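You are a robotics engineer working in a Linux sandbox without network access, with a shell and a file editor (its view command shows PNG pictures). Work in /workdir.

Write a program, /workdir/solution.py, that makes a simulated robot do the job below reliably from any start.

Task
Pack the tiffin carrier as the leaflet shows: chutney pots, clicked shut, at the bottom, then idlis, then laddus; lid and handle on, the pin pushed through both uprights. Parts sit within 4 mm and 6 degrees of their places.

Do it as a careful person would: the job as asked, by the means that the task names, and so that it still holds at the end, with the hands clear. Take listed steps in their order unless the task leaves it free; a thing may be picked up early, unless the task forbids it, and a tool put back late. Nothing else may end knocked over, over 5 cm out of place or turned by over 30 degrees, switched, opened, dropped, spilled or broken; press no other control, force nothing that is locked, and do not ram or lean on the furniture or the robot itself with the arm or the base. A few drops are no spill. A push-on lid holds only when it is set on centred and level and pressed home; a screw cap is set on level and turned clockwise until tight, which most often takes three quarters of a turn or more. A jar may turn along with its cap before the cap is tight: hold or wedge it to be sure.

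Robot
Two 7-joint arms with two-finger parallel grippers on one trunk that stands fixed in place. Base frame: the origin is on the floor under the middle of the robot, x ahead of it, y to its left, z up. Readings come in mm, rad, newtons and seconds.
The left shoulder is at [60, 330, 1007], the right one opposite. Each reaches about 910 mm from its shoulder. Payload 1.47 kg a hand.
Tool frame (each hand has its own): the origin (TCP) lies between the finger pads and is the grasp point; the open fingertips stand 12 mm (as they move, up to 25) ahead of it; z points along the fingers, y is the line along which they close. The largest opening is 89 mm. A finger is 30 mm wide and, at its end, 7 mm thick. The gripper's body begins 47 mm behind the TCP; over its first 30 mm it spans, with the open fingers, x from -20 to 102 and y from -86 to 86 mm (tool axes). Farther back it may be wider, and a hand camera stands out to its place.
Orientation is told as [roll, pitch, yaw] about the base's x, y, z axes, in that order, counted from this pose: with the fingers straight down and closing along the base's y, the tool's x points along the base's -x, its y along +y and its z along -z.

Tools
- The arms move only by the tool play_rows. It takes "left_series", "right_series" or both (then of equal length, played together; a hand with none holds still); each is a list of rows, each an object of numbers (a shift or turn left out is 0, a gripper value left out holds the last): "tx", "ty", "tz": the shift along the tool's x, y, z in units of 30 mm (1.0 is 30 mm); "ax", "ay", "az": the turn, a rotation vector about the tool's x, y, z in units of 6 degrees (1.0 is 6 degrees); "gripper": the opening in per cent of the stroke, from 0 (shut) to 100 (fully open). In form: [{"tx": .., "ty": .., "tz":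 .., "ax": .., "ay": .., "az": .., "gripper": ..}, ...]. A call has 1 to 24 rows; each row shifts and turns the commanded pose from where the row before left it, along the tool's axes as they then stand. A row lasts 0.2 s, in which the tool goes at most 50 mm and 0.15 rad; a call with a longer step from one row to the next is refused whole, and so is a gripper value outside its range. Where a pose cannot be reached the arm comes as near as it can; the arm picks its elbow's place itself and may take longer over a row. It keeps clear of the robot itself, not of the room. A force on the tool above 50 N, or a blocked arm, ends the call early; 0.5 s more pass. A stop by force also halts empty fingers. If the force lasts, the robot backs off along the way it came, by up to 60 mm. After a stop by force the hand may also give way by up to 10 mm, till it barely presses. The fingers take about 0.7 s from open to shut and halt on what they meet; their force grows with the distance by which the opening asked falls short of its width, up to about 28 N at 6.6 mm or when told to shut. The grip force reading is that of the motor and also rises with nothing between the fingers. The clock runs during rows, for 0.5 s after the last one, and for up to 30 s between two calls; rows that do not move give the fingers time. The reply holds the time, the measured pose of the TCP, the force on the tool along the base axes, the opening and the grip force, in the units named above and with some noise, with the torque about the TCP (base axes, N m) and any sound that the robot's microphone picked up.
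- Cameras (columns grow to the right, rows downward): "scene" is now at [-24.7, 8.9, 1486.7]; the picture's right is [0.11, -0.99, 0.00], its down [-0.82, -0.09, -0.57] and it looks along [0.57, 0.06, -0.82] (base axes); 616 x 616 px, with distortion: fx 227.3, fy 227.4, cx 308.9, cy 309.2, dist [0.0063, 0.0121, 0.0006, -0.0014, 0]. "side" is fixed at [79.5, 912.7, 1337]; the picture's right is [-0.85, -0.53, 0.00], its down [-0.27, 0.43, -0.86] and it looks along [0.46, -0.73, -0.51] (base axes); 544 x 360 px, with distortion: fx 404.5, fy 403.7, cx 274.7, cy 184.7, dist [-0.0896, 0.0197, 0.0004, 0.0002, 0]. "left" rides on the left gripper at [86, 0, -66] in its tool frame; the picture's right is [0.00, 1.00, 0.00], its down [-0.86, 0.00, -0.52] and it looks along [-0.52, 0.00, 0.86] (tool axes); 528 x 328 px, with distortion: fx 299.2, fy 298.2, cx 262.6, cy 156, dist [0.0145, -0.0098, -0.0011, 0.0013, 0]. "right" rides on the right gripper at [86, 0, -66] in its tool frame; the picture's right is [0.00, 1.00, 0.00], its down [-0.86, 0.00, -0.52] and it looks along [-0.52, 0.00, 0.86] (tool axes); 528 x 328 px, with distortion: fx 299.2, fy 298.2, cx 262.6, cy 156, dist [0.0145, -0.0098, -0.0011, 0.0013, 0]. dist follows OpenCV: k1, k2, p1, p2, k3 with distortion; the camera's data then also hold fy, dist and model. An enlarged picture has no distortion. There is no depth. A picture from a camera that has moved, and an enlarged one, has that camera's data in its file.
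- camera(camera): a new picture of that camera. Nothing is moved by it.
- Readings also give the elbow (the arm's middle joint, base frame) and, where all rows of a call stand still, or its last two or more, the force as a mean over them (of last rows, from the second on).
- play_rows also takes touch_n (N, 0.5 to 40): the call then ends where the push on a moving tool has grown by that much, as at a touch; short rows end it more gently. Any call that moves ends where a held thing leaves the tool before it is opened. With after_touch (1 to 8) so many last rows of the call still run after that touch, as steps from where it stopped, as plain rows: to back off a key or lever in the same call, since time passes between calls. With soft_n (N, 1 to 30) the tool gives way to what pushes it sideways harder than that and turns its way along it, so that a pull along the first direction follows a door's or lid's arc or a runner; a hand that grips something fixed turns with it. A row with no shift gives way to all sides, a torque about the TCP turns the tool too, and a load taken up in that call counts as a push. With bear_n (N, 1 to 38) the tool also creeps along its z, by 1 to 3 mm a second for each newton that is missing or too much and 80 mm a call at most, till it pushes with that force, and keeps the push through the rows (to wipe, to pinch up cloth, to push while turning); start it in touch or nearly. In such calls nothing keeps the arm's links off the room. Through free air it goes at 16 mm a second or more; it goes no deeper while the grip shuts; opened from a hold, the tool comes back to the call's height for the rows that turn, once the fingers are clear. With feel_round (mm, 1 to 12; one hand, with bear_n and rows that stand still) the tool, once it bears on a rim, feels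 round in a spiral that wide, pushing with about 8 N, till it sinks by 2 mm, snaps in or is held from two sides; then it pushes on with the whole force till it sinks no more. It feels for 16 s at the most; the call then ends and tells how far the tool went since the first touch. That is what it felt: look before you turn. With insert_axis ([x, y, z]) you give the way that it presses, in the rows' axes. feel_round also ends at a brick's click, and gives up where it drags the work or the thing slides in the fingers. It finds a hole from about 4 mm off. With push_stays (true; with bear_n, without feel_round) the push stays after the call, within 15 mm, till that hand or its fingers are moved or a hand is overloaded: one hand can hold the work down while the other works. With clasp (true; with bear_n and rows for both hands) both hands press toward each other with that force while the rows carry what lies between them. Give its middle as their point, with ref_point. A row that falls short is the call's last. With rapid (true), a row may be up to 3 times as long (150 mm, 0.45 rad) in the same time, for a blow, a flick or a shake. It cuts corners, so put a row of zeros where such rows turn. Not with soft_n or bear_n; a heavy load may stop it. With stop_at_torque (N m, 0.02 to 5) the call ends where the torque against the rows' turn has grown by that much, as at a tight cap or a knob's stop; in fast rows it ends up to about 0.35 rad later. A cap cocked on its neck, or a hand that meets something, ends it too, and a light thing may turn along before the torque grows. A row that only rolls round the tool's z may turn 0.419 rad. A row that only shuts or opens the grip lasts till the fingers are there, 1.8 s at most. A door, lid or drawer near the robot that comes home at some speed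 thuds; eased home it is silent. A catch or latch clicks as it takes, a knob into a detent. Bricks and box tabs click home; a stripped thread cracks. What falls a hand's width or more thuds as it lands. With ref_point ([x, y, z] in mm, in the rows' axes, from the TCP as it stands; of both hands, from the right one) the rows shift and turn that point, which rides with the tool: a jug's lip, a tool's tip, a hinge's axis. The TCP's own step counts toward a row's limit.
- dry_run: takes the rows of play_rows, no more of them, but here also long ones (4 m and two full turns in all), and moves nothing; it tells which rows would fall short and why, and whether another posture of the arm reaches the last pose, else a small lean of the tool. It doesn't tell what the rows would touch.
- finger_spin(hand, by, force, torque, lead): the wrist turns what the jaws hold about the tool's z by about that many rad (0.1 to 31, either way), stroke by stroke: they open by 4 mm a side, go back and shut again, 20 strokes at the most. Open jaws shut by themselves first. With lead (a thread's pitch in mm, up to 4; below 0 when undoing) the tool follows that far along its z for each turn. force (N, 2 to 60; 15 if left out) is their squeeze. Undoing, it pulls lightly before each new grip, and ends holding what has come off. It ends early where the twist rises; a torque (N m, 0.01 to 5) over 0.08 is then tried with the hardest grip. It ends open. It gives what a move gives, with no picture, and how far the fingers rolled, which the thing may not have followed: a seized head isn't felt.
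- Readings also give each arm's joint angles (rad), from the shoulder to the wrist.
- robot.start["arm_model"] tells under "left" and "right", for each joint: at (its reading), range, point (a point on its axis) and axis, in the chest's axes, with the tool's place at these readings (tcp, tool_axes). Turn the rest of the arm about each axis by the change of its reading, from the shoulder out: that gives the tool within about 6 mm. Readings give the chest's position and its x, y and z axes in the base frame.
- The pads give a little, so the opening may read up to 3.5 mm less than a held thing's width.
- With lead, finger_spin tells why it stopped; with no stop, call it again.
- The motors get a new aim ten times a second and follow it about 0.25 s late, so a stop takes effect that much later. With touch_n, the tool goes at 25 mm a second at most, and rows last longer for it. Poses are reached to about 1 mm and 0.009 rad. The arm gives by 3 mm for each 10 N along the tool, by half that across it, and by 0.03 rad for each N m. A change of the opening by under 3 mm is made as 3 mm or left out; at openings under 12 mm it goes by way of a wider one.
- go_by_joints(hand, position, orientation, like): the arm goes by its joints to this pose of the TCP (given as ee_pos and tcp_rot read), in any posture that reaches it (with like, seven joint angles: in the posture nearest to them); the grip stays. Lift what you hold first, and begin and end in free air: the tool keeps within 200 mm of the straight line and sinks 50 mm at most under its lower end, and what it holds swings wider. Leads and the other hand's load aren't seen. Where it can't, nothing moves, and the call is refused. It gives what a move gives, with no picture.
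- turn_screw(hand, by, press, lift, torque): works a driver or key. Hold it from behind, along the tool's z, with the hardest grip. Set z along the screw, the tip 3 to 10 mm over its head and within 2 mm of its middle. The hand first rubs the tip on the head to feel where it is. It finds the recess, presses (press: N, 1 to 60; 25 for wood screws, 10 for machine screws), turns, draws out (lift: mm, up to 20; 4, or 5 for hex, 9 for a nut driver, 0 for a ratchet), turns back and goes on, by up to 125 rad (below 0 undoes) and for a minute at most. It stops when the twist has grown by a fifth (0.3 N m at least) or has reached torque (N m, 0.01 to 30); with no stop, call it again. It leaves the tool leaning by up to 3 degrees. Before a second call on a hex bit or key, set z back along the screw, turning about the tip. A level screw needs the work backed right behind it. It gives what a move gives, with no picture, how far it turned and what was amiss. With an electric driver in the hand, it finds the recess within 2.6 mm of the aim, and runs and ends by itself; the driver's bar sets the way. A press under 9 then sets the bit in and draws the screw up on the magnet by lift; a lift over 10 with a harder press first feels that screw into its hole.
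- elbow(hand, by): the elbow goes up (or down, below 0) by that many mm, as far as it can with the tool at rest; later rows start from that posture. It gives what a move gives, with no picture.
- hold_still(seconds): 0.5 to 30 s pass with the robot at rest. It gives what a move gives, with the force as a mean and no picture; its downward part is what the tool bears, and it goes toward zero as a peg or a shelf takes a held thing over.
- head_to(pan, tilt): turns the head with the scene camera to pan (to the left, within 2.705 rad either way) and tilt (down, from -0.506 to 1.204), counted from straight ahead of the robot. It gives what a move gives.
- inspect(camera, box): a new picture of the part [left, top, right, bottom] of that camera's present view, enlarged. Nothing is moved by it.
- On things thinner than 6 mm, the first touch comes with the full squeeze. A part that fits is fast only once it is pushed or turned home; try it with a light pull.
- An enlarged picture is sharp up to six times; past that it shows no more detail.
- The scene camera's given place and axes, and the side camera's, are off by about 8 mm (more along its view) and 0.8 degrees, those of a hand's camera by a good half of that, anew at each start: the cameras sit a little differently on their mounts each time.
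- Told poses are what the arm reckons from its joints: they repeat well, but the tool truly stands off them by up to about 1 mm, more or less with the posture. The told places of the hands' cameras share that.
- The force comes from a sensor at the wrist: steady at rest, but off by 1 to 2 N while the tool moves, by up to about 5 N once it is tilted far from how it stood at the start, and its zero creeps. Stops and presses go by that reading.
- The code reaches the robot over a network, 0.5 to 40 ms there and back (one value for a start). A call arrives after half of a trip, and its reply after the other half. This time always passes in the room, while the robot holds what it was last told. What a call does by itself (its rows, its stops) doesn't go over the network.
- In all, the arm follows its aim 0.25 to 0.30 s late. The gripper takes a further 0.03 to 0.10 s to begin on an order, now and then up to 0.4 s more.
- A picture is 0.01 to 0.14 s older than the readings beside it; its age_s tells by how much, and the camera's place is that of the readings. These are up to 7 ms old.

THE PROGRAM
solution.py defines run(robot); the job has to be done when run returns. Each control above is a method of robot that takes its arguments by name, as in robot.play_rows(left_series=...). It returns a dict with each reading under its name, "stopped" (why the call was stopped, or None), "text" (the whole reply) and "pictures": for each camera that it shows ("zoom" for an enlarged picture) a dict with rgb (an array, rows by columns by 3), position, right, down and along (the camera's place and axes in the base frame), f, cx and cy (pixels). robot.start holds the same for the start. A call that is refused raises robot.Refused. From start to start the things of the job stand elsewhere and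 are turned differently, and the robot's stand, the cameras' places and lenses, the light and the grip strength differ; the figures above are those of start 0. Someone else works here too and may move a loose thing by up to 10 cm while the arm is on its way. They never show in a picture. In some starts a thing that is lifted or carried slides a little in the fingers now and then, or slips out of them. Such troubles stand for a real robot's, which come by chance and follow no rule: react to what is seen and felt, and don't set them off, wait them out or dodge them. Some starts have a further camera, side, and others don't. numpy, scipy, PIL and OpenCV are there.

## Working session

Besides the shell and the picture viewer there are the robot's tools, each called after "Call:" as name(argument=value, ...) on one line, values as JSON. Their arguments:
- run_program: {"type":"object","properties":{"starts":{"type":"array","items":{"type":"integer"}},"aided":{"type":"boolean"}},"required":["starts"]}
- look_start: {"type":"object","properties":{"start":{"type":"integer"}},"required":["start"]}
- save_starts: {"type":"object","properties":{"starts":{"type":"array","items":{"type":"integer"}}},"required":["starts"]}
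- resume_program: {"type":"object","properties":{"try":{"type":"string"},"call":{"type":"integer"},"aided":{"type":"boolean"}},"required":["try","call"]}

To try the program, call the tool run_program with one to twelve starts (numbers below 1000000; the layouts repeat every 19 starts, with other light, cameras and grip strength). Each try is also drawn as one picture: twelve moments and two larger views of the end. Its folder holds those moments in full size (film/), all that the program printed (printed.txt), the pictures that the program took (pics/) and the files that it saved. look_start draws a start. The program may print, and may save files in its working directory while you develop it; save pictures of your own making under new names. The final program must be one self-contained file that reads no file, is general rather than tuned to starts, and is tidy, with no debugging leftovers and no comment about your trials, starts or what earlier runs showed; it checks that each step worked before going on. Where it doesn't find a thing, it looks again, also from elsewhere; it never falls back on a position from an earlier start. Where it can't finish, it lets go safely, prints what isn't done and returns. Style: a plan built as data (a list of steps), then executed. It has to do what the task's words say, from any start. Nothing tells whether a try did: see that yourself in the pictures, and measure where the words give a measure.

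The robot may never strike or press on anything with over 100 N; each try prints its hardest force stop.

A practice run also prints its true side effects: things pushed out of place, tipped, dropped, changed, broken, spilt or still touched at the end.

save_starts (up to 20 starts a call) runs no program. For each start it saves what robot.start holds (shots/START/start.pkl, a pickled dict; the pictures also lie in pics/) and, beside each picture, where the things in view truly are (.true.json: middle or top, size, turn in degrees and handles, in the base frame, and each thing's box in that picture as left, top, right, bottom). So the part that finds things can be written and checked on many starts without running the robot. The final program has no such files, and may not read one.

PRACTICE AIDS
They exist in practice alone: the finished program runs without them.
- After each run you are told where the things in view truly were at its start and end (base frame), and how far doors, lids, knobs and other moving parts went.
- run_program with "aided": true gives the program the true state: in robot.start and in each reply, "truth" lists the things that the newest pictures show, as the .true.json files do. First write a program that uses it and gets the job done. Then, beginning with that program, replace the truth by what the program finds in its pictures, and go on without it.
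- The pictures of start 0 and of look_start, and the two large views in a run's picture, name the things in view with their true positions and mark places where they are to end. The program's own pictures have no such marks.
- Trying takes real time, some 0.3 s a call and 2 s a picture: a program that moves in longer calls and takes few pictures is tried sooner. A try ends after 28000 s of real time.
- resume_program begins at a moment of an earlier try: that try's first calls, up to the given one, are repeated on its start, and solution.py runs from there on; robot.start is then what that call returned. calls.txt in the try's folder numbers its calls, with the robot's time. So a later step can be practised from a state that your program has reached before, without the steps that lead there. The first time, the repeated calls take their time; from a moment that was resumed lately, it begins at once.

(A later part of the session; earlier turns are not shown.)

```bash
cd /workdir; wc -l src/* dev/*; cat src/a_base.py src/b_shapes.py
```

```text
   313 src/a_base.py
   262 src/b_shapes.py
   324 src/c_sight.py
   157 src/d_scan.py
   174 src/e_world.py
   184 src/f_plan.py
   459 src/g_job.py
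    69 dev/base.py
    11 dev/build.sh
    55 dev/cal1.py
    22 dev/dbg.py
    14 dev/e1.py
    22 dev/e2.py
    39 dev/e3.py
    32 dev/e4.py
    75 dev/harness.py
     3 dev/lg.sh
     7 dev/mkworlds.py
    15 dev/mont.py
    65 dev/off.py
   165 dev/old_pictures.py
    33 dev/plan_test.py
    39 dev/refine.py
     2 dev/sub.py
    12 dev/vw.py
   430 dev/worlds.pkl
    50 dev/x10.py
    10 dev/x11.py
    39 dev/x12.py
    42 dev/x5.py
    27 dev/x6.py
    37 dev/x7.py
    13 dev/x8.py
    36 dev/x9.py
    17 dev/xlib.py
  3254 total
"""Packs a tiffin carrier as its leaflet shows.

The head camera surveys the table, the hand cameras (calibrated on the table's speckle) measure
each part, and a list of steps is carried out, each checked by sight and by touch.
Units are mm, degrees and newtons, in the robot's base frame unless something else is said.
"""
import functools
import itertools
from dataclasses import dataclass, field

import cv2
import numpy as np
from scipy.optimize import least_squares
from scipy.spatial.transform import Rotation


class Trouble(Exception):
    """A step did not go as it should."""


# ---------------------------------------------------------------- geometry

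UP = np.array([0.0, 0.0, 1.0])
FINGERS_DOWN = np.diag([-1.0, 1.0, -1.0])


def wrap(angle, period=360.0):
    return (angle + period / 2) % period - period / 2


def heading(angle):
    return np.array([np.cos(np.radians(angle)), np.sin(np.radians(angle)), 0.0])


def bearing(vector):
    return np.degrees(np.arctan2(vector[1], vector[0]))


def unit(vector):
    return vector / np.linalg.norm(vector, axis=-1, keepdims=True)


def apart(a, b):
    """Distance between two places as seen from above."""
    return float(np.hypot(a[0] - b[0], a[1] - b[1]))


def turned(yaw=0.0, pitch=0.0, roll=0.0):
    return Rotation.from_euler("xyz", [roll, pitch, yaw], degrees=True).as_matrix()


@dataclass
class Pose:
    """A place p and axes R (columns). `a * b` chains poses, `a(points)` carries points over."""
    p: np.ndarray
    R: np.ndarray = field(default_factory=lambda: np.eye(3))

    def __post_init__(self):
        self.p = np.array(self.p, float)

    def __mul__(self, other):
        return Pose(self.p + self.R @ other.p, self.R @ other.R)

    def __call__(self, points):
        return self.p + np.asarray(points, float) @ self.R.T

    def inverse(self):
        return Pose(-self.R.T @ self.p, self.R.T)

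    def shifted(self, by):
        return Pose(self.p + by, self.R)

    def raised(self, by):
        return self.shifted(by * UP)

    def toward(self, other, share):
        turn = Rotation.from_matrix(self.R.T @ other.R).as_rotvec()
        return Pose(self.p + share * (other.p - self.p), self.R @ Rotation.from_rotvec(share * turn).as_matrix())

    def angle_to(self, other):
        return np.degrees(Rotation.from_matrix(self.R.T @ other.R).magnitude())

    @property
    def yaw(self):
        return bearing(self.R[:, 0])

    @property
    def tilt(self):
        return np.degrees(np.arccos(min(1.0, abs(self.R[2, 2]))))


def standing(place, yaw=0.0):
    """Pose of a thing that stands upright."""
    return Pose(place, turned(yaw))


def tool_pose(place, yaw, lean=0.0, roll=0.0):
    """Fingers down and turned by yaw; a positive lean lifts the hand camera."""
    return Pose(place, turned(yaw, lean, roll) @ FINGERS_DOWN)


def tool_angles(pose):
    """Yaw, lean and roll of a tool pose."""
    return Rotation.from_matrix(pose.R @ FINGERS_DOWN).as_euler("xyz", degrees=True)[::-1]


# ---------------------------------------------------------------- the hand and the arm

STROKE = 88.9
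LENS = np.array([86.0, 0.0, -66.0])            # the hand camera in the tool frame
GAZE = np.array([-0.517, 0.0, 0.856])
UPPER_ARM, FOREARM, FOREARM_CRANK = 297.7, 351.2, 12.75
WRIST_BACK, WRIST_SIDE = 247.0, 76.0


def tip_ahead(opening):
    """How far the fingertips stand ahead of the TCP; the fingers swing on 55 mm links."""
    return np.sqrt(55.0 ** 2 - (opening / 2 - 9.0) ** 2) - 30.0


def viewpoint(target, distance, yaw, lean):
    """The tool pose whose camera looks at target from that distance."""
    pose = tool_pose(target, yaw, lean)
    return pose.shifted(-pose.R @ (LENS + distance * GAZE))


def per_cent(opening):
    return float(np.clip(100.0 * opening / STROKE, 0, 100))


def gently(rows):
    """The shares of a way at which its rows end, with shorter rows at the start and at the end."""
    count = max(1, int(np.ceil(rows)))
    steps = np.ones(count) if count < 2 else np.array([0.4, 0.8] + [1.0] * (count - 2) + [0.8, 0.4])
    return np.cumsum(steps) / steps.sum()


class Arm:
    """One arm: what it can reach, and its moves."""

    def __init__(self, robot, readings, side):
        self.robot, self.readings, self.side = robot, readings, side
        model = robot.start["arm_model"][side]
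        chest = Pose(readings["chest position"], np.array(readings["chest axes"]).T)
        self.shoulder = chest(model["point"][1])
        self.sense = np.sign(model["axis"][6][2])
        self.aim = self.pose

    def reading(self, name):
        return np.array(self.readings[f"{self.side}_{name}"], float)

    @property
    def pose(self):
        roll, pitch, yaw = np.degrees(self.reading("tcp_rot"))
        return tool_pose(self.reading("ee_pos"), yaw, pitch, roll)

    @property
    def width(self):
        return float(self.reading("width"))

    @property
    def squeeze(self):
        return float(self.reading("gripper_force"))

    def twist(self, pose):
        """The tool's yaw counted from the middle of the last joint's range."""
        return wrap(tool_angles(pose)[0] - bearing(pose.p - self.shoulder) - 180.0)

    def slack(self, pose):
        """How easily the arm reaches a pose with its elbow up: below 0 it does not."""
        z = pose.R[:, 2]
        hub = pose.p - WRIST_BACK * z - self.shoulder
        out = unit(hub * [1, 1, 0])
        ahead = unit(out - (out @ z) * z)
        wrist = hub - WRIST_SIDE * ahead
        span = np.linalg.norm(wrist)
        stretch = UPPER_ARM + FOREARM - span - 8.0
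        fold = span - 175.0
        if min(stretch, fold) < 0:
            return min(stretch, fold)
        corner = np.arccos((span ** 2 + FOREARM ** 2 - UPPER_ARM ** 2) / (2 * span * FOREARM))
        slope = np.arcsin(wrist[2] / span) - corner - np.radians(FOREARM_CRANK)
        forearm = np.cos(slope) * out + np.sin(slope) * UP
        bend = np.degrees(np.arctan2(forearm @ ahead, forearm @ z))
        skew = np.degrees(np.arctan2(forearm @ np.cross(z, ahead), abs(forearm @ ahead) + 0.2))
        last = np.degrees(np.arctan2(pose.R[:, 0] @ np.cross(z, ahead), pose.R[:, 0] @ ahead))
        return min(stretch, fold, 2 * (bend - 8.0), 2 * (45.0 - abs(skew)),
                   2 * (158.0 - abs(last) - 0.5 * abs(skew)))

    def within_reach(self, pose):
        """The pose, drawn toward the shoulder as far as the arm's length demands."""
        inward = unit((self.shoulder - pose.p) * [1, 1, 0])
        drawn = (pose.shifted(by * inward) for by in range(0, 120, 3))
        return next((nearer for nearer in drawn if self.slack(nearer) > 2.0), pose)

    def between(self, start, goal, speed, twist):
        """Rows along the straight way, gentle at both ends, that turn the last joint by that twist."""
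        first, last = tool_angles(start), tool_angles(goal)
        swing = wrap(bearing(goal.p - self.shoulder) - bearing(start.p - self.shoulder))
        change = np.array([twist + swing, last[1] - first[1], last[2] - first[2]])
        rows = max(np.linalg.norm(goal.p - start.p) / (0.2 * speed), np.linalg.norm(change) / min(7.5, speed / 18.0))
        return [tool_pose(start.p + s * (goal.p - start.p), *(first + s * change)) for s in gently(rows)]

    def route(self, *goals, speed=200.0):
        """Rows that lead from goal to goal in straight lines."""
        joint = self.sense * np.degrees(self.reading("joint angles")[6])
        rows, twist = [self.aim], joint + wrap(self.twist(self.aim) - joint)
        for goal in goals:
            change = self.twist(goal) - twist
            change = wrap(change) if abs(wrap(change)) < 15.0 else change
            rows += self.between(rows[-1], goal, speed, change)
            twist += change
        return rows[1:]

    def call(self, control, **arguments):
        try:
            reply = getattr(self.robot, control)(**arguments)
        except self.robot.Refused as refusal:
            raise Trouble(f"{control} was refused: {refusal}") from refusal
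        self.readings.update(reply)
        return reply

    def play(self, rows, **options):
        return self.call("play_rows", **{f"{self.side}_series": rows}, **options)

    def follow(self, poses, opening=None, **options):
        """Goes through the poses, one a row. Returns why it stopped early, or None."""
        while poses:
            batch, rows = poses[:24], []
            for before, after in zip([self.aim] + batch, batch):
                step = before.inverse() * after
                turn = Rotation.from_matrix(step.R).as_rotvec(degrees=True)
                values = map(float, [*(step.p / 30.0), *(turn / 6.0)])
                rows.append(dict(zip(("tx", "ty", "tz", "ax", "ay", "az"), values)))
            if opening is not None:
                rows[0]["gripper"], opening = per_cent(opening), None
            stopped = self.play(rows, **options)["stopped"]
            goal, now = batch[-1], self.pose
            off, askew = np.linalg.norm(now.p - goal.p), now.angle_to(goal)
            self.aim = now if stopped or off > 2.0 or askew > 1.0 else goal.toward(now, 0.3)
            if stopped and "left the tool" in stopped and self.squeeze > 0.7 and self.width > 2.0:
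                poses = poses[1 + int(np.argmin([np.linalg.norm(p.p - now.p) + 5 * p.angle_to(now) for p in batch])):]
            elif stopped or off > 8.0 or askew > 3.0:
                return stopped or "the arm fell short"
            else:
                poses = poses[24:]
        return None

    def drive(self, poses, opening=None):
        """A move that is expected to meet nothing."""
        stopped = self.follow(poses, opening)
        if stopped:
            raise Trouble(f"the {self.side} hand was stopped on its way: {stopped}")

    def go(self, *goals, speed=200.0, opening=None):
        self.drive(self.route(*goals, speed=speed), opening)

    def settle(self, goal):
        """Goes to a pose nearby, as exactly as the arm can."""
        for _ in range(2):
            if np.linalg.norm(self.aim.p - goal.p) > 0.6 or self.aim.angle_to(goal) > 0.3:
                self.go(goal, speed=60.0)

    def feel(self, goal, force=4.0, beyond=0.0, via=()):
        """Goes to a pose, and that far beyond it, till it touches. Returns how far short of it it stayed."""
        stretch = goal.p - [self.aim, *via][-1].p
        way = unit(stretch)
        near = goal.shifted(-way * min(5.0, 0.8 * np.linalg.norm(stretch)))
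        last = [near.shifted(s * (goal.p + beyond * way - near.p)) for s in np.linspace(0, 1, 4 + int(beyond / 1.5))[1:]]
        stopped = self.follow(self.route(*via, near, speed=60.0) + last, touch_n=force)
        if stopped and "as much as was asked" not in stopped:
            raise Trouble(f"the {self.side} hand was stopped: {stopped}")
        return float((goal.p - self.pose.p) @ way)

    def press(self, forces):
        """Bears down with growing force till something snaps. Returns whether it did."""
        start, snapped = self.pose.p[2], False
        for force in forces:
            snapped = "snap" in self.play([{}] * 6, bear_n=force)["text"]
            if snapped or start - self.pose.p[2] > 5.0:
                break
        snapped |= "snap" in self.play([{}] * 6, bear_n=1.0)["text"]
        self.aim = self.pose
        return snapped

    def swing_up(self, height):
        """Lifts the whole arm about its shoulder, and a little outward, till the tool is that high."""
        rows = [self.aim]
        while rows[-1].p[2] < height:
            across = unit(np.cross(rows[-1].p - self.shoulder, UP))
            outward = np.sign(self.shoulder[1]) * (len(rows) < 5) * UP
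            turn = Rotation.from_rotvec(1.5 * (across + outward), degrees=True).as_matrix()
            rows.append(Pose(self.shoulder, turn) * rows[-1].shifted(-self.shoulder))
        self.drive(rows[1:])

    def tuck(self):
        """Brings the elbow back up where it has swung out."""
        for _ in range(3):
            across = np.cross(UP, unit((self.pose([0, 0, -WRIST_BACK]) - self.shoulder) * [1, 1, 0]))
            if abs(across @ (self.reading("elbow") - self.shoulder)) < 70.0:
                return
            self.call("elbow", hand=self.side, by=100.0)
            self.aim = self.pose

    def grip(self, opening, wait=0):
        self.play([{"gripper": per_cent(opening)}] + [{}] * wait)

    def force(self):
        """The mean force on the tool at rest."""
        self.call("hold_still", seconds=0.5)
        return self.reading("force")


# ---------------------------------------------------------------- the parts

TIN_OUTER, TIN_INNER, TIN_HEIGHT, TIN_FLOOR, TIN_PITCH = 58.5, 55.7, 48.0, 4.0, 44.0
FRAME_DISC, FRAME_FLOOR, FRAME_HEIGHT = 60.0, 4.0, 180.0
UPRIGHT, UPRIGHT_THICKNESS, HOLE_HEIGHT = 62.0, 3.0, 162.5
POT_RADIUS, POT_HEIGHT, CAP_RADIUS, CAP_HEIGHT = 22.0, 30.0, 24.85, 9.0
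LID_RADIUS, KNOB_RADIUS, LID_HEIGHT = 58.7, 24.0, 19.0
BAR_HEIGHT, BAR_RADIUS = 50.0, 9.2
PIN_KNOB, PIN_TIP = 12.0, 162.0                # along the pin from the middle of its knob
IDLI_RADIUS, IDLI_HEIGHT, LADDU_RADIUS, LADDU_HEIGHT = 24.0, 23.0, 19.0, 35.0
TRAY = np.array([121.0, 76.0, 12.0])
LEAFLET = np.array([150.0, 211.0, 260.0])      # how far it leans back, half its width, its height


def stroke(*corners, weight=1.0, spacing=1.5):
    """Outline samples along straight lines; each row is a point, a direction and a weight."""
    corners = np.array(corners, float)
    lines = np.diff(corners, axis=0)
    lengths = np.linalg.norm(lines, axis=1)
    counts = np.maximum(np.round(lengths / spacing), 1).astype(int)
    line = np.repeat(np.arange(len(lines)), counts)
    share = (np.arange(len(line)) - (np.cumsum(counts) - counts)[line] + 0.5) / counts[line]
    return np.column_stack([corners[line] + share[:, None] * lines[line], unit(lines)[line], weight * (lengths / counts)[line]])


def circle(radius, z, spacing=2.0):
    angles = np.linspace(0, 2 * np.pi, max(12, int(2 * np.pi * radius / spacing)), endpoint=False)
    return np.column_stack([radius * np.cos(angles), radius * np.sin(angles), np.full_like(angles, z)])


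def ring(radius, z, weight=1.0):
    points = circle(radius, z)
    return np.column_stack([points, np.cross(UP, points) / radius, np.full(len(points), 2.0 * weight)])


def facing(samples, eye, sign=1):
    """The samples on that side of a round thing which faces the eye (or, with sign -1, faces away)."""
    flat = samples[:, :2]
    return samples[sign * np.sum(flat * (eye[:2] - flat), 1) > 0]


def beside_drum(samples, eye, radius, top):
    """The samples that an upright drum about the origin does not hide."""
    points = samples[:, :3]
    way = (eye - points)[:, :2] * np.clip((top - points[:, 2:]) / np.maximum(eye[2] - points[:, 2:], 1e-3), 0, 1)
    along = np.clip(-np.sum(points[:, :2] * way, 1) / (np.sum(way ** 2, 1) + 1e-9), 0, 1)
    return samples[(np.linalg.norm(points[:, :2] + along[:, None] * way, axis=1) > radius) | (points[:, 2] > top)]


def through_mouth(samples, eye, radius, top):
    """The samples that are seen through the round mouth of a vessel."""
    points = samples[:, :3]
    crossing = points + (eye - points) * (top - points[:, 2:]) / (eye[2] - points[:, 2:])
    return samples[np.linalg.norm(crossing[:, :2], axis=1) < radius]


def contour(cloud, eye, weight=1.0):
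    """The silhouette of a convex solid."""
    ahead = unit(cloud.mean(0) - eye)
    right = unit(np.cross(ahead, np.eye(3)[np.abs(ahead).argmin()]))
    rays = cloud - eye
    flat = 1e3 * np.column_stack([rays @ right, rays @ np.cross(ahead, right)]) / (rays @ ahead)[:, None]
    order = cv2.convexHull(flat.astype(np.float32), returnPoints=False).ravel()
    return stroke(*cloud[np.append(order, order[0])], weight=weight)


def slab(corners, thickness, eye, weight=1.0):
    """The visible edges of a convex plate; thickness is the vector from one face to the other."""
    front, thickness = np.array(corners, float), np.array(thickness, float)
    edges = np.roll(front, -1, 0) - front
    outward = np.cross(edges, thickness)
    outward *= np.sign(np.sum(outward * (front - front.mean(0)), 1))[:, None]
    side_seen = np.sum(outward * (eye - front), 1) > 0
    rows = []
    for face, normal in ((front, -thickness), (front + thickness, thickness)):
        face_seen = normal @ (eye - face[0]) > 0
        rows += [stroke(a, a + edge, weight=weight) for a, edge, seen in zip(face, edges, side_seen) if seen or face_seen]
    return np.vstack(rows + [stroke(a, a + thickness, weight=weight)
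                             for a, seen in zip(front, side_seen | np.roll(side_seen, 1)) if seen])


def drum(radius, bottom, top, spacing=4.0):
    """Points on the wall of an upright drum."""
    return np.vstack([circle(radius, z, spacing) for z in np.linspace(bottom, top, int((top - bottom) / spacing) + 2)])


def roller(radius, first, last, z=0.0):
    """Points on the wall of a drum that lies along x."""
    return drum(radius, first, last, 2.5)[:, ::-1] + z * UP


def block(low, high, spacing=4.0):
    """Points that fill a box."""
    axes = [np.linspace(a, b, int(abs(b - a) / spacing) + 2) for a, b in zip(low, high)]
    return np.stack(np.meshgrid(*axes), -1).reshape(-1, 3)


def bun(radius, height, fullness):
    """Points on a round piece of food."""
    levels = [circle(1.0, np.sin(a), 0.17) * [np.cos(a) ** fullness, np.cos(a) ** fullness, 1]
              for a in np.linspace(-1.5, 1.5, 19)]
    return np.vstack(levels) * [radius, radius, height / 2] + height / 2 * UP


def rounded_rectangle(half_x, half_y, radius, z):
    angles = np.radians(np.arange(7.5, 360, 15))
    arcs = np.column_stack([np.cos(angles), np.sin(angles)])
    flat = np.sign(arcs) * [half_x - radius, half_y - radius] + radius * arcs
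    return np.column_stack([flat, np.full(len(flat), z)])


def rim_outline(eye):
    return np.vstack([ring(TIN_OUTER, TIN_HEIGHT), facing(ring(TIN_INNER, TIN_HEIGHT, 0.7), eye),
                      facing(ring(TIN_INNER, TIN_HEIGHT - 0.7, 0.7), eye, -1)])


def lug_outline(eye):
    plates = [slab([[sx * 58.5, y, 24], [sx * 67, y, 24], [sx * 67, y, 40], [sx * 58.5, y, 40]], [0, 1.6, 0], eye)
              for sx in (-1, 1) for y in (-11.0, 9.4)]
    samples = beside_drum(np.vstack(plates), eye, TIN_OUTER, TIN_HEIGHT)
    return samples[(samples[:, 2] > 39.9) | (np.abs(samples[:, 0]) > 66.9)]


def tin_outline(eye):
    floor = through_mouth(ring(53.0, TIN_FLOOR, 0.2), eye, TIN_INNER, TIN_HEIGHT)
    return np.vstack([rim_outline(eye), floor, lug_outline(eye)])


def upright_outline(eye, above=FRAME_FLOOR):
    """The frame's two uprights, from that height up."""
    profile = [(-8, above), (8, above), (8, 173), (3, FRAME_HEIGHT), (-3, FRAME_HEIGHT), (-8, 173)]
    samples = np.vstack([slab([[x - UPRIGHT_THICKNESS / 2, y, z] for y, z in profile], [UPRIGHT_THICKNESS, 0, 0], eye)
                         for x in (-UPRIGHT, UPRIGHT)])
    samples[:, 6] *= np.where(samples[:, 2] > 172.0, 2.0, 0.35)
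    return samples[samples[:, 2] > above + 0.1]


def disc_outline(_eye):
    return ring(FRAME_DISC, FRAME_FLOOR)


def frame_outline(eye):
    return np.vstack([disc_outline(eye), upright_outline(eye)])


def pot_outline(eye):
    wall = contour(SOLIDS["pot"][0], eye)
    wall[wall[:, 2] < POT_HEIGHT - 0.1, 6] *= 0.5
    chutney = through_mouth(ring(19.7, 24.5, 0.7), eye, POT_RADIUS - 1.0, POT_HEIGHT)
    return np.vstack([wall, facing(ring(POT_RADIUS - 1.0, POT_HEIGHT), eye), chutney])


def cap_outline(eye):
    return np.vstack([contour(SOLIDS["cap"][0], eye), facing(ring(CAP_RADIUS, CAP_HEIGHT - 1.0, 0.3), eye),
                      ring(20.0, CAP_HEIGHT, 0.4)])


def lid_outline(eye):
    edge = beside_drum(ring(LID_RADIUS, 6.0), eye, KNOB_RADIUS, LID_HEIGHT)
    return np.vstack([edge, ring(KNOB_RADIUS - 1.1, LID_HEIGHT), facing(ring(KNOB_RADIUS, 10.0, 0.5), eye)])


def plate_outline(_eye):
    """The top of the handle's plate with its two slots."""
    def oblong(x0, x1, y, weight):
        return stroke(*[[x, side * y, 3.0] for x, side in ((x0, -1), (x1, -1), (x1, 1), (x0, 1), (x0, -1))], weight=weight)

    return np.vstack([oblong(-69, 69, 15, 1.0), oblong(59.4, 64.6, 9, 1.5), oblong(-64.6, -59.4, 9, 1.5)])


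def handle_outline(eye):
    return np.vstack([plate_outline(eye), contour(SOLIDS["handle"][1], eye)])


def shaft_outline(eye):
    samples = contour(SOLIDS["pin"][1], eye)
    return samples[samples[:, 0] > PIN_KNOB + 4]


def pin_outline(eye):
    return np.vstack([contour(SOLIDS["pin"][0], eye, 2.0), shaft_outline(eye)])


def tray_outline(_eye):
    corners = rounded_rectangle(*TRAY[:2], 18.0, TRAY[2])
    return stroke(*corners, corners[0], spacing=3.0)


def leaflet_outline(_eye):
    back, side, top = LEAFLET
    return stroke([back / 3, -side, top / 3], [0, -side, 0], [0, side, 0], [back / 3, side, top / 3], spacing=4.0)


def silhouette(kind):
    return lambda eye: contour(SOLIDS[kind][0], eye)


SOLIDS = {
    "frame": [drum(FRAME_DISC, 0, FRAME_FLOOR)]
    + [block([x - 1.5, -8, 0], [x + 1.5, 8, FRAME_HEIGHT]) for x in (-UPRIGHT, UPRIGHT)],
    "tin": [np.vstack([drum(TIN_OUTER, 0, TIN_HEIGHT), drum(TIN_INNER, 20, TIN_HEIGHT, 3.0)])]
    + [block([x, -11, 24], [x + 8, 11, 40]) for x in (-67, 59)],
    "pot": [np.vstack([drum(POT_RADIUS, 25, POT_HEIGHT, 2.0), drum(20.8, 0, 20)])],
    "cap": [drum(CAP_RADIUS, 0, CAP_HEIGHT - 1.0, 2.0)],
    "idli": [bun(IDLI_RADIUS, IDLI_HEIGHT, 0.38)],
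    "laddu": [bun(LADDU_RADIUS, LADDU_HEIGHT, 0.76)],
    "lid": [np.vstack([drum(LID_RADIUS, 0, 6), circle(42, 9, 5)]), drum(KNOB_RADIUS, 10, LID_HEIGHT)],
    "handle": [block([-69, -15, 0], [69, 15, 3]), roller(BAR_RADIUS, -30, 30, BAR_HEIGHT)]
    + [block([x - 2, -12, 3], [x + 2, 12, BAR_HEIGHT]) for x in (-44, 44)],
    "pin": [roller(7.6, -PIN_KNOB, PIN_KNOB),
            np.vstack([roller(2.3, PIN_KNOB, PIN_TIP - 4), roller(0.6, PIN_TIP - 0.1, PIN_TIP)])],
    "tray": [tray_outline(None)[:, :3]],
    "wall": [block([-400, 0, 0], [400, 0, 420], 12.0)],
    "leaflet": [block([0, -1, 0], [1, 1, 0], 0.04) @ [LEAFLET * [1, 0, 1], LEAFLET * [0, 1, 0], [0, 0, 0]]],
}
OUTLINES = {
    "frame": frame_outline, "tin": tin_outline, "pot": pot_outline, "cap": cap_outline,
    "idli": silhouette("idli"), "laddu": silhouette("laddu"), "lid": lid_outline, "handle": handle_outline,
    "pin": pin_outline, "tray": tray_outline, "leaflet": leaflet_outline,
}
TWO_PARTS = {"tin": (rim_outline, lug_outline), "frame": (disc_outline, upright_outline)}
FOOD = ("idli", "laddu")
SMALL = ("pot", "cap", *FOOD)
ROUND = (*SMALL, "lid")


def finger_boxes(opening):
    """The moving parts of the gripper in the tool frame, each as its lowest and highest corner."""
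    half, tip = opening / 2, tip_ahead(opening)
    parts = [(16, half, half + 6.5, tip - 40, tip - 2.5), (13.5, half, half + 6.5, tip - 3, tip),
             (8, half, half + 14, tip - 40, tip - 7), (14, half - 4, half + 17, tip - 56, tip - 38),
             (10, half, half + 28, tip - 66, tip - 52), (6, half, half + 46, tip - 84, tip - 62)]
    return np.array([[[-x, min(side * y0, side * y1), z0], [x, max(side * y0, side * y1), z1]]
                     for x, y0, y1, z0, z1 in parts for side in (-1, 1)])


BODY_BOXES = np.array([                        # the rest of the hand: body, flange, camera, its stalk, cable box
    [[-24, -52, -70], [29.5, 52, -49]], [[-27, -50, -90], [31, 50, -70]], [[-32, -48, -115], [33.5, 48, -90]],
    [[-38, -46, -290], [38, 46, -115]], [[72, -15, -104], [110, 15, -65]], [[33, -12, -130], [85, 12, -88]],
    [[-59, -16, -120], [-33, 16, -83]]])


def finger_outline(opening):
    """The silhouette of the two fingertips, as their own camera sees it."""
    half, tip = opening / 2, tip_ahead(opening)

    def plate(half_x, radius, end, y0, y1):
        flat = rounded_rectangle(half_x, 30.0, radius, 0.0)
        return np.vstack([np.column_stack([flat[:, 0], np.full(len(flat), y), flat[:, 1] + end - 30]) for y in (y0, y1)])

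    def outline(eye):
        rows = []
        for side in (-1, 1):
            rubber = contour(plate(15.0, 3.0, tip - 1, side * half, side * (half + 1.5)), eye)
            metal = contour(plate(16.0, 4.0, tip, side * (half + 1.5), side * (half + 6.5)), eye)
            rows.append(rubber[(np.abs(rubber[:, 1]) < half + 0.1) & (rubber[:, 2] > tip - 25)])
            rows.append(metal[(np.abs(metal[:, 1]) > half + 1.6) & (metal[:, 2] > tip - 14)])
        return np.vstack(rows)

    return outline
```

```bash
cd /workdir; cat src/c_sight.py
```

```text
# ---------------------------------------------------------------- pictures

def sample(image, spots):
    """The image's values at these pixels, interpolated; 0 outside of it."""
    flat = np.asarray(spots, np.float32).reshape(-1, 2)
    rows = -(-len(flat) // 1024)
    padded = np.resize(flat, (rows, 1024, 2))
    values = cv2.remap(image, padded[..., 0], padded[..., 1], cv2.INTER_LINEAR)
    return values.reshape(rows * 1024, -1)[:len(flat)].reshape(spots.shape[:-1] + image.shape[2:])


def edge_tensor(rgb, sigma):
    """Per pixel, how the colour changes along x, along both and along y, in units of the picture's grain."""
    smooth = cv2.GaussianBlur(np.log(rgb + 12.0), (0, 0), sigma)
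    dx, dy = cv2.Sobel(smooth, -1, 1, 0), cv2.Sobel(smooth, -1, 0, 1)
    tensor = np.dstack([(a * b).sum(-1) for a, b in ((dx, dx), (dx, dy), (dy, dy))])
    energy = (tensor[..., 0] + tensor[..., 2])[rgb.max(-1) > 0]
    return tensor / np.float32(max(np.median(energy), 0.004 / sigma ** 2))


def chroma(rgb):
    """Logarithms of red against green, of blue against green, and of green."""
    light = np.log(cv2.GaussianBlur(rgb, (0, 0), 1.0) + 4.0)
    return np.dstack([light[..., 0] - light[..., 1], light[..., 2] - light[..., 1], light[..., 1]])


def table_colour(pictures):
    """The commonest greenish colour in these pictures: the table's, as their camera shows it."""
    colours = np.vstack([chroma(rgb)[::3, ::3].reshape(-1, 3) for rgb in pictures])
    colours = colours[(colours[:, 0] < -0.02) & (np.abs(colours[:, 1] + 0.2) < 0.3) & (colours[:, 2] > 3.3)]
    counts, *edges = np.histogram2d(colours[:, 0], colours[:, 1], 100, [[-0.8, 0.2]] * 2)
    peak = np.unravel_index(cv2.GaussianBlur(counts, (0, 0), 2.0).argmax(), counts.shape)
    middle = [edge[index] for edge, index in zip(edges, peak)]
    return np.median(colours[np.linalg.norm(colours[:, :2] - middle, axis=1) < 0.08], 0)


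COLOURS = {                                    # tests on the chroma, counted from the table's
    "table": lambda r, b, g: (np.abs(r) < 0.095) & (np.abs(b) < 0.13) & (g > -1.2),
    "cap": lambda r, b, g: (r > 0.75) & (b > -0.2),
    "laddu": lambda r, b, g: (r > 0.36) & (b < -0.4),
    "pot": lambda r, b, g: (r < 0.07) & (b + r < -0.17) & (b < -0.1),
    "tray": lambda r, b, g: (b > 0.25) & (b - r > 0.25),
    "pale": lambda r, b, g: (np.abs(r - 0.24) < 0.15) & (np.abs(b - 0.1) < 0.2) & (g > -0.6),
    "black": lambda r, b, g: ((np.abs(r - 0.2) < 0.15) & (np.abs(b - 0.14) < 0.18)) * np.clip(-2.0 * g, 0, 1),
}


class View:
    """An undistorted picture with its camera's pose (x right, y down, z along)."""

    def __init__(self, picture, mounting=None, table=None):
        u, _, v = np.linalg.svd(np.array([picture["right"], picture["down"], picture["along"]], float).T)
        self.told = Pose(picture["position"], u @ v)
        self.camera = self.told * mounting if mounting else self.told
        self.f, self.centre = picture["f"], np.array([picture["cx"], picture["cy"]])
        self.rgb = np.asarray(picture["rgb"], np.float32)
        self.table, self.tool, self.opening = table, None, None
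        self.clear = np.zeros(self.rgb.shape[:2], np.uint8)
        self.clear[3:-3, 3:-3] = 1
        self.tensors = {}

    def pixels(self, points):
        local = (np.asarray(points, float) - self.camera.p) @ self.camera.R
        return self.centre + self.f * local[..., :2] / np.maximum(local[..., 2:], 1.0)

    def grain(self, place):
        """How many mm a pixel covers at that place."""
        return max((place - self.camera.p) @ self.camera.R[:, 2], 30.0) / self.f

    def on_plane(self, pixels, z):
        """Where the rays through these pixels meet the level plane at height z."""
        flat = (np.asarray(pixels, float) - self.centre) / self.f
        rays = np.concatenate([flat, np.ones_like(flat[..., :1])], -1) @ self.camera.R.T
        return self.camera.p + rays * (z - self.camera.p[2]) / rays[..., 2:]

    def from_above(self, chart, z, image=None):
        """The picture redrawn on a chart, true for what lies at height z; black where unseen."""
        image = self.rgb if image is None else image.astype(np.float32)
        fineness = chart.scale / self.grain(chart.place(np.array(chart.shape[::-1]) / 2, z))
        image = cv2.GaussianBlur(image, (0, 0), 0.4 * fineness) if fineness > 1.3 else image
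        return sample(image, self.pixels(chart.grid(z)))

    def tints(self):
        """The chroma counted from the table's, and the brightness from that of the table nearby."""
        r, b, g = np.moveaxis(chroma(self.rgb) - self.table, -1, 0)
        bare = np.float32(COLOURS["table"](r, b, g))
        light, share = (cv2.blur(cv2.blur(layer, (91, 91)), (61, 61)) for layer in (g * bare, bare))
        return r, b, g - light / (share + 0.005)

    def coloured(self, name):
        return np.float32(COLOURS[name](*self.tints)) * self.clear

    def hide(self, solids, margin=1.0):
        """Leaves out what these convex solids cover, and a margin round them."""
        for cloud in solids:
            hull = cv2.convexHull(np.clip(self.pixels(cloud), -5000, 5000).astype(np.int32))
            cv2.fillConvexPoly(self.clear, hull, 0)
            cv2.polylines(self.clear, [hull], True, 0, 1 + int(2 * margin / self.grain(cloud.mean(0))))

    def shows(self, points):
        return sample(self.clear, self.pixels(points)) > 0

    def contrast(self, spots, normals, sigma):
        """How strongly an edge runs through these pixels, across these directions."""
        if sigma not in self.tensors:
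            self.tensors[sigma] = edge_tensor(self.rgb, sigma)
        xx, xy, yy = np.moveaxis(sample(self.tensors[sigma], spots), -1, 0)
        across = np.maximum(xx * normals[..., 0] ** 2 + 2 * xy * normals.prod(-1) + yy * normals[..., 1] ** 2, 0)
        along = np.maximum(xx + yy - across, 0)
        return np.maximum(np.sqrt(across) - 0.8 * np.sqrt(along), 0)

    def trace(self, points, directions):
        """Pixels of outline samples, and the unit normals there."""
        spots = self.pixels(points)
        ahead = self.pixels(points + 0.05 * directions) - spots + 1e-9
        return spots, unit(ahead[..., ::-1] * [1, -1])


class Chart:
    """A grid over the table: columns run along x, rows along y."""

    def __init__(self, low, high, scale):
        self.low, self.scale = np.array(low[:2], float), scale
        self.shape = tuple(np.ceil((np.array(high[:2]) - self.low) / scale).astype(int)[::-1])

    @staticmethod
    def around(place, radius, scale):
        return Chart(np.array(place[:2]) - radius, np.array(place[:2]) + radius, scale)

    def place(self, cell, z):
        flat = self.low + self.scale * np.asarray(cell, float)
        return np.concatenate([flat, np.full_like(flat[..., :1], z)], -1)

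    def grid(self, z):
        return self.place(np.dstack(np.meshgrid(np.arange(self.shape[1]), np.arange(self.shape[0]))), z)


def disc_kernel(radius):
    size = 2 * int(round(radius)) + 1
    return cv2.getStructuringElement(cv2.MORPH_ELLIPSE, (size, size))


# ---------------------------------------------------------------- fitting outlines

ON_TABLE = (20, 20, 0, 0, 0, 10)               # how freely a fit may shift (mm) and turn (degrees)
UNTURNED = (20, 20, 0, 0, 0, 0)


def search(view, outline, poses, shifts=((0, 0, 0),), step=1.5):
    """Of these poses, each shifted in all these ways, the one at which an outline lies on the most edges."""
    sigma = min((1.0, 1.6, 2.5, 4.0, 6.5), key=lambda s: abs(s - 0.55 * step / view.grain(poses[0].p)))
    shifts, best = np.array(shifts, float), (-1.0, poses[0])
    for start in poses:
        samples = outline(start.inverse()(view.camera.p))
        samples = samples[::1 + len(samples) // 200]
        points = start(samples[:, :3])
        spots = view.pixels(points + shifts[:, None])
        normals = view.trace(points, samples[:, 3:6] @ start.R.T)[1]
        found = np.where(sample(view.clear, spots) > 0, np.tanh(view.contrast(spots, normals, sigma) / 3.0), 0.15)
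        scores = found @ samples[:, 6] / (samples[:, 6].sum() + 1e-6)
        if scores.max() > best[0]:
            best = (scores.max(), start.shifted(shifts[scores.argmax()]))
    return best[1]


def spun(pose, turn, step=2.0):
    """The pose turned about its own z, by up to that much either way."""
    return [Pose(pose.p, pose.R @ turned(yaw)) for yaw in step * np.arange(-(turn // step), turn // step + 1)]


def square(reach, step, axes=((1, 0, 0), (0, 1, 0))):
    """Shifts that cover a square, or as many dimensions as there are axes."""
    ticks = step * np.arange(-round(reach / step), round(reach / step) + 1)
    return np.array(list(itertools.product(ticks, repeat=len(axes)))) @ np.array(axes, float)


def nearest_edges(view, samples, pose, reach):
    """For each outline sample: its pixel, its normal, how far off the edge lies, and how clear that edge is."""
    spots, normals = view.trace(pose(samples[:, :3]), samples[:, 3:6] @ pose.R.T)
    offsets = np.arange(-np.ceil(reach) - 0.5, np.ceil(reach) + 0.6, 0.5)
    profile = view.contrast(spots[:, None] + offsets[:, None] * normals[:, None], normals[:, None], 1.0)
    before, here, after = profile[:, :-2], profile[:, 1:-1], profile[:, 2:]
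    peaks = np.where((here > before) & (here >= after), np.tanh(here / 3.0) ** 2, 0.0)
    pick = (np.arange(len(spots)), (peaks * (1 + 0.1 * np.log1p(here)) / (1 + (offsets[1:-1] / reach) ** 2 * 2)).argmax(1))
    fine = 0.25 * (before[pick] - after[pick]) / np.minimum(before[pick] - 2 * here[pick] + after[pick], -1e-6)
    return spots, normals, offsets[1:-1][pick[1]] + np.clip(fine, -0.25, 0.25), peaks[pick]


def fit(views, outline, pose, freedom, reach=2.5, leeway=0.6, pivot=None):
    """Draws an outline onto the nearest edges in these views. Freedom is told in the axes of the pivot, or the pose.

    Returns the pose, the share of the outline in view that lies on edges, and the share that is in view.
    """
    free, pivot = np.flatnonzero(freedom), pivot or pose
    from_pivot = pivot.inverse() * pose
    spread, values = np.array(freedom, float)[free], np.zeros(len(free))

    def moved(change):
        full = np.zeros(6)
        full[free] = change
        return pivot * Pose(full[:3], Rotation.from_rotvec(full[3:], degrees=True).as_matrix()) * from_pivot

    for span in (reach, reach, reach / 2, leeway, leeway, leeway):
        now, tally = moved(values), np.zeros(3)
        probes = [moved(values + 0.05 * axis) for axis in np.eye(len(free))]
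        normal_matrix, pull = np.diag(spread ** -2.0), -values / spread ** 2
        for view in views:
            samples = outline(now.inverse()(view.camera.p))
            tally[2] += samples[:, 6].sum()
            samples = samples[view.shows(now(samples[:, :3]))]
            if len(samples) == 0:
                continue
            grain = view.grain(now(samples[:, :3]).mean(0))
            width = max(span / grain, 1.0)
            spots, normals, offsets, clarity = nearest_edges(view, samples, now, 1.5 * width)
            slopes = np.column_stack([np.sum((view.pixels(p(samples[:, :3])) - spots) * normals, 1) / 0.05 for p in probes])
            weights = samples[:, 6] * clarity / (1 + (1.5 * offsets / width) ** 2) * grain ** 2 / 1.5
            normal_matrix += slopes.T @ (weights[:, None] * slopes)
            pull += slopes.T @ (weights * offsets)
            tally[:2] += [samples[:, 6] @ (clarity * (np.abs(offsets) <= max(width, 1.4))), samples[:, 6].sum()]
        values = values + np.linalg.solve(normal_matrix, pull)
    return moved(values), tally[0] / (tally[1] + 1e-6), tally[1] / (tally[2] + 1e-6)


# ---------------------------------------------------------------- calibration

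def speckle(view, chart, z):
    """The table's fine texture from above, and where it is seen."""
    seen = (view.from_above(chart, z, view.coloured("table")) > 0.5).astype(np.uint8)
    seen = cv2.erode(cv2.morphologyEx(seen, cv2.MORPH_CLOSE, disc_kernel(1)), disc_kernel(3)).astype(np.float32)
    light = np.log(view.from_above(chart, z).sum(-1) + 3.0) * seen

    def mean(sigma):
        return cv2.GaussianBlur(light, (0, 0), sigma) / (cv2.GaussianBlur(seen, (0, 0), sigma) + 1e-3)

    return np.clip(mean(0.9) - mean(4.0), -0.05, 0.05) * seen, seen


def same_spots(first, second, reach, half=22):
    """Pairs of chart cells at which two speckle images show the same patch."""
    pairs, edge = [], half + reach
    for row, column in itertools.product(*(range(edge, n - edge, 32) for n in first[0].shape)):
        patch = np.s_[row - half:row + half + 1, column - half:column + half + 1]
        if min(first[1][patch].mean(), second[1][patch].mean()) < 0.9:
            continue
        surround = second[0][row - edge:row + edge + 1, column - edge:column + edge + 1]
        match = cv2.matchTemplate(surround, first[0][patch], cv2.TM_CCOEFF_NORMED)
        _, best, _, (u, v) = cv2.minMaxLoc(match)
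        if best > 0.35 and 0 < min(u, v) and max(u, v) < 2 * reach:
            below = np.array([match[v, u - 1], match[v - 1, u]])
            above = np.array([match[v, u + 1], match[v + 1, u]])
            peak = np.array([u, v]) + 0.5 * (below - above) / (below - 2 * best + above)
            pairs.append([[column, row], peak - reach + [column, row]])
    return np.array(pairs, float).reshape(-1, 2, 2)


def fingertips_seen(view, first_time):
    """The point between the fingertips, in the axes of the camera that shows them."""
    outline, pose = finger_outline(view.opening), view.tool
    if first_time:
        pose = search(view, outline, [pose], square(12, 1.5, view.camera.R.T))
    pose, support, _ = fit([view], outline, pose, (20, 20, 20, 0, 0, 0), reach=1.5, leeway=0.3)
    if support < 0.5:
        raise Trouble("a hand camera does not show its fingers clearly")
    return view.camera.inverse()(pose([0, 0, tip_ahead(view.opening)]))


def align(pairs, target, apply, guess, spread, reach, radius=260.0):
    """Finds the values for which the pairs of views agree on the table round target.

    apply(values) sets the views' cameras accordingly and returns the table's height.
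    """
    def misfit(values):
        z = apply(values)
        gaps = [(a.on_plane(here, z) - b.on_plane(there, z))[:, :2].ravel() for a, b, here, there in links]
        return np.concatenate(gaps + [values / spread])

    chart, height, links = Chart.around(target, radius, 1.15), apply(guess), []
    textures = {view: speckle(view, chart, height) for view in set(itertools.chain(*pairs))}
    for a, b in pairs:
        spots = chart.place(same_spots(textures[a], textures[b], reach), height)
        if len(spots) > 3:
            links.append((a, b, a.pixels(spots[:, 0]), b.pixels(spots[:, 1])))
    if len(links) < 4:
        raise Trouble("too little of the table was seen to calibrate a camera")
    for scale in (6.0, 2.0, 0.7):
        guess = least_squares(misfit, guess, loss="cauchy", f_scale=scale).x
    if np.median(np.abs(misfit(guess))) > 1.0:
        raise Trouble("the views of the table do not agree")
    return guess


def calibrate_hand(views, fingers, target):
    """How a hand camera sits on its mount, and the table's height.

    The view of the fingers fixes the camera's place; views of one spot from several sides fix its turn.
    """
    def apply(values):
        turn = Rotation.from_rotvec(values[:3] / 300.0).as_matrix()
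        for view in [*views, fingers]:
            view.camera = view.told * Pose(truly - turn @ seen, turn)
        return target[2] + values[3]

    truly, found = fingers.told.inverse()(fingers.tool([0, 0, tip_ahead(fingers.opening)])), np.zeros(4)
    for reach in (20, 4):
        seen = fingertips_seen(fingers, first_time=reach > 4)
        found = align(list(itertools.combinations(views, 2)), target, apply, found, 10.0, reach)
        height = apply(found)
    return fingers.told.inverse() * fingers.camera, height


def calibrate_head(tiles, views, target):
    """How the head camera sits on its mount, from what it shares with calibrated views."""
    def apply(values):
        for tile in tiles:
            tile.camera = tile.told * Pose(values[:3], Rotation.from_rotvec(values[3:] / 600.0).as_matrix())
        return target[2]

    found = np.zeros(6)
    for reach in (36, 4):
        found = align(list(itertools.product(tiles, views)), target, apply, found, 8.0, reach, 520.0)
    apply(found)
    return tiles[0].told.inverse() * tiles[0].camera
```

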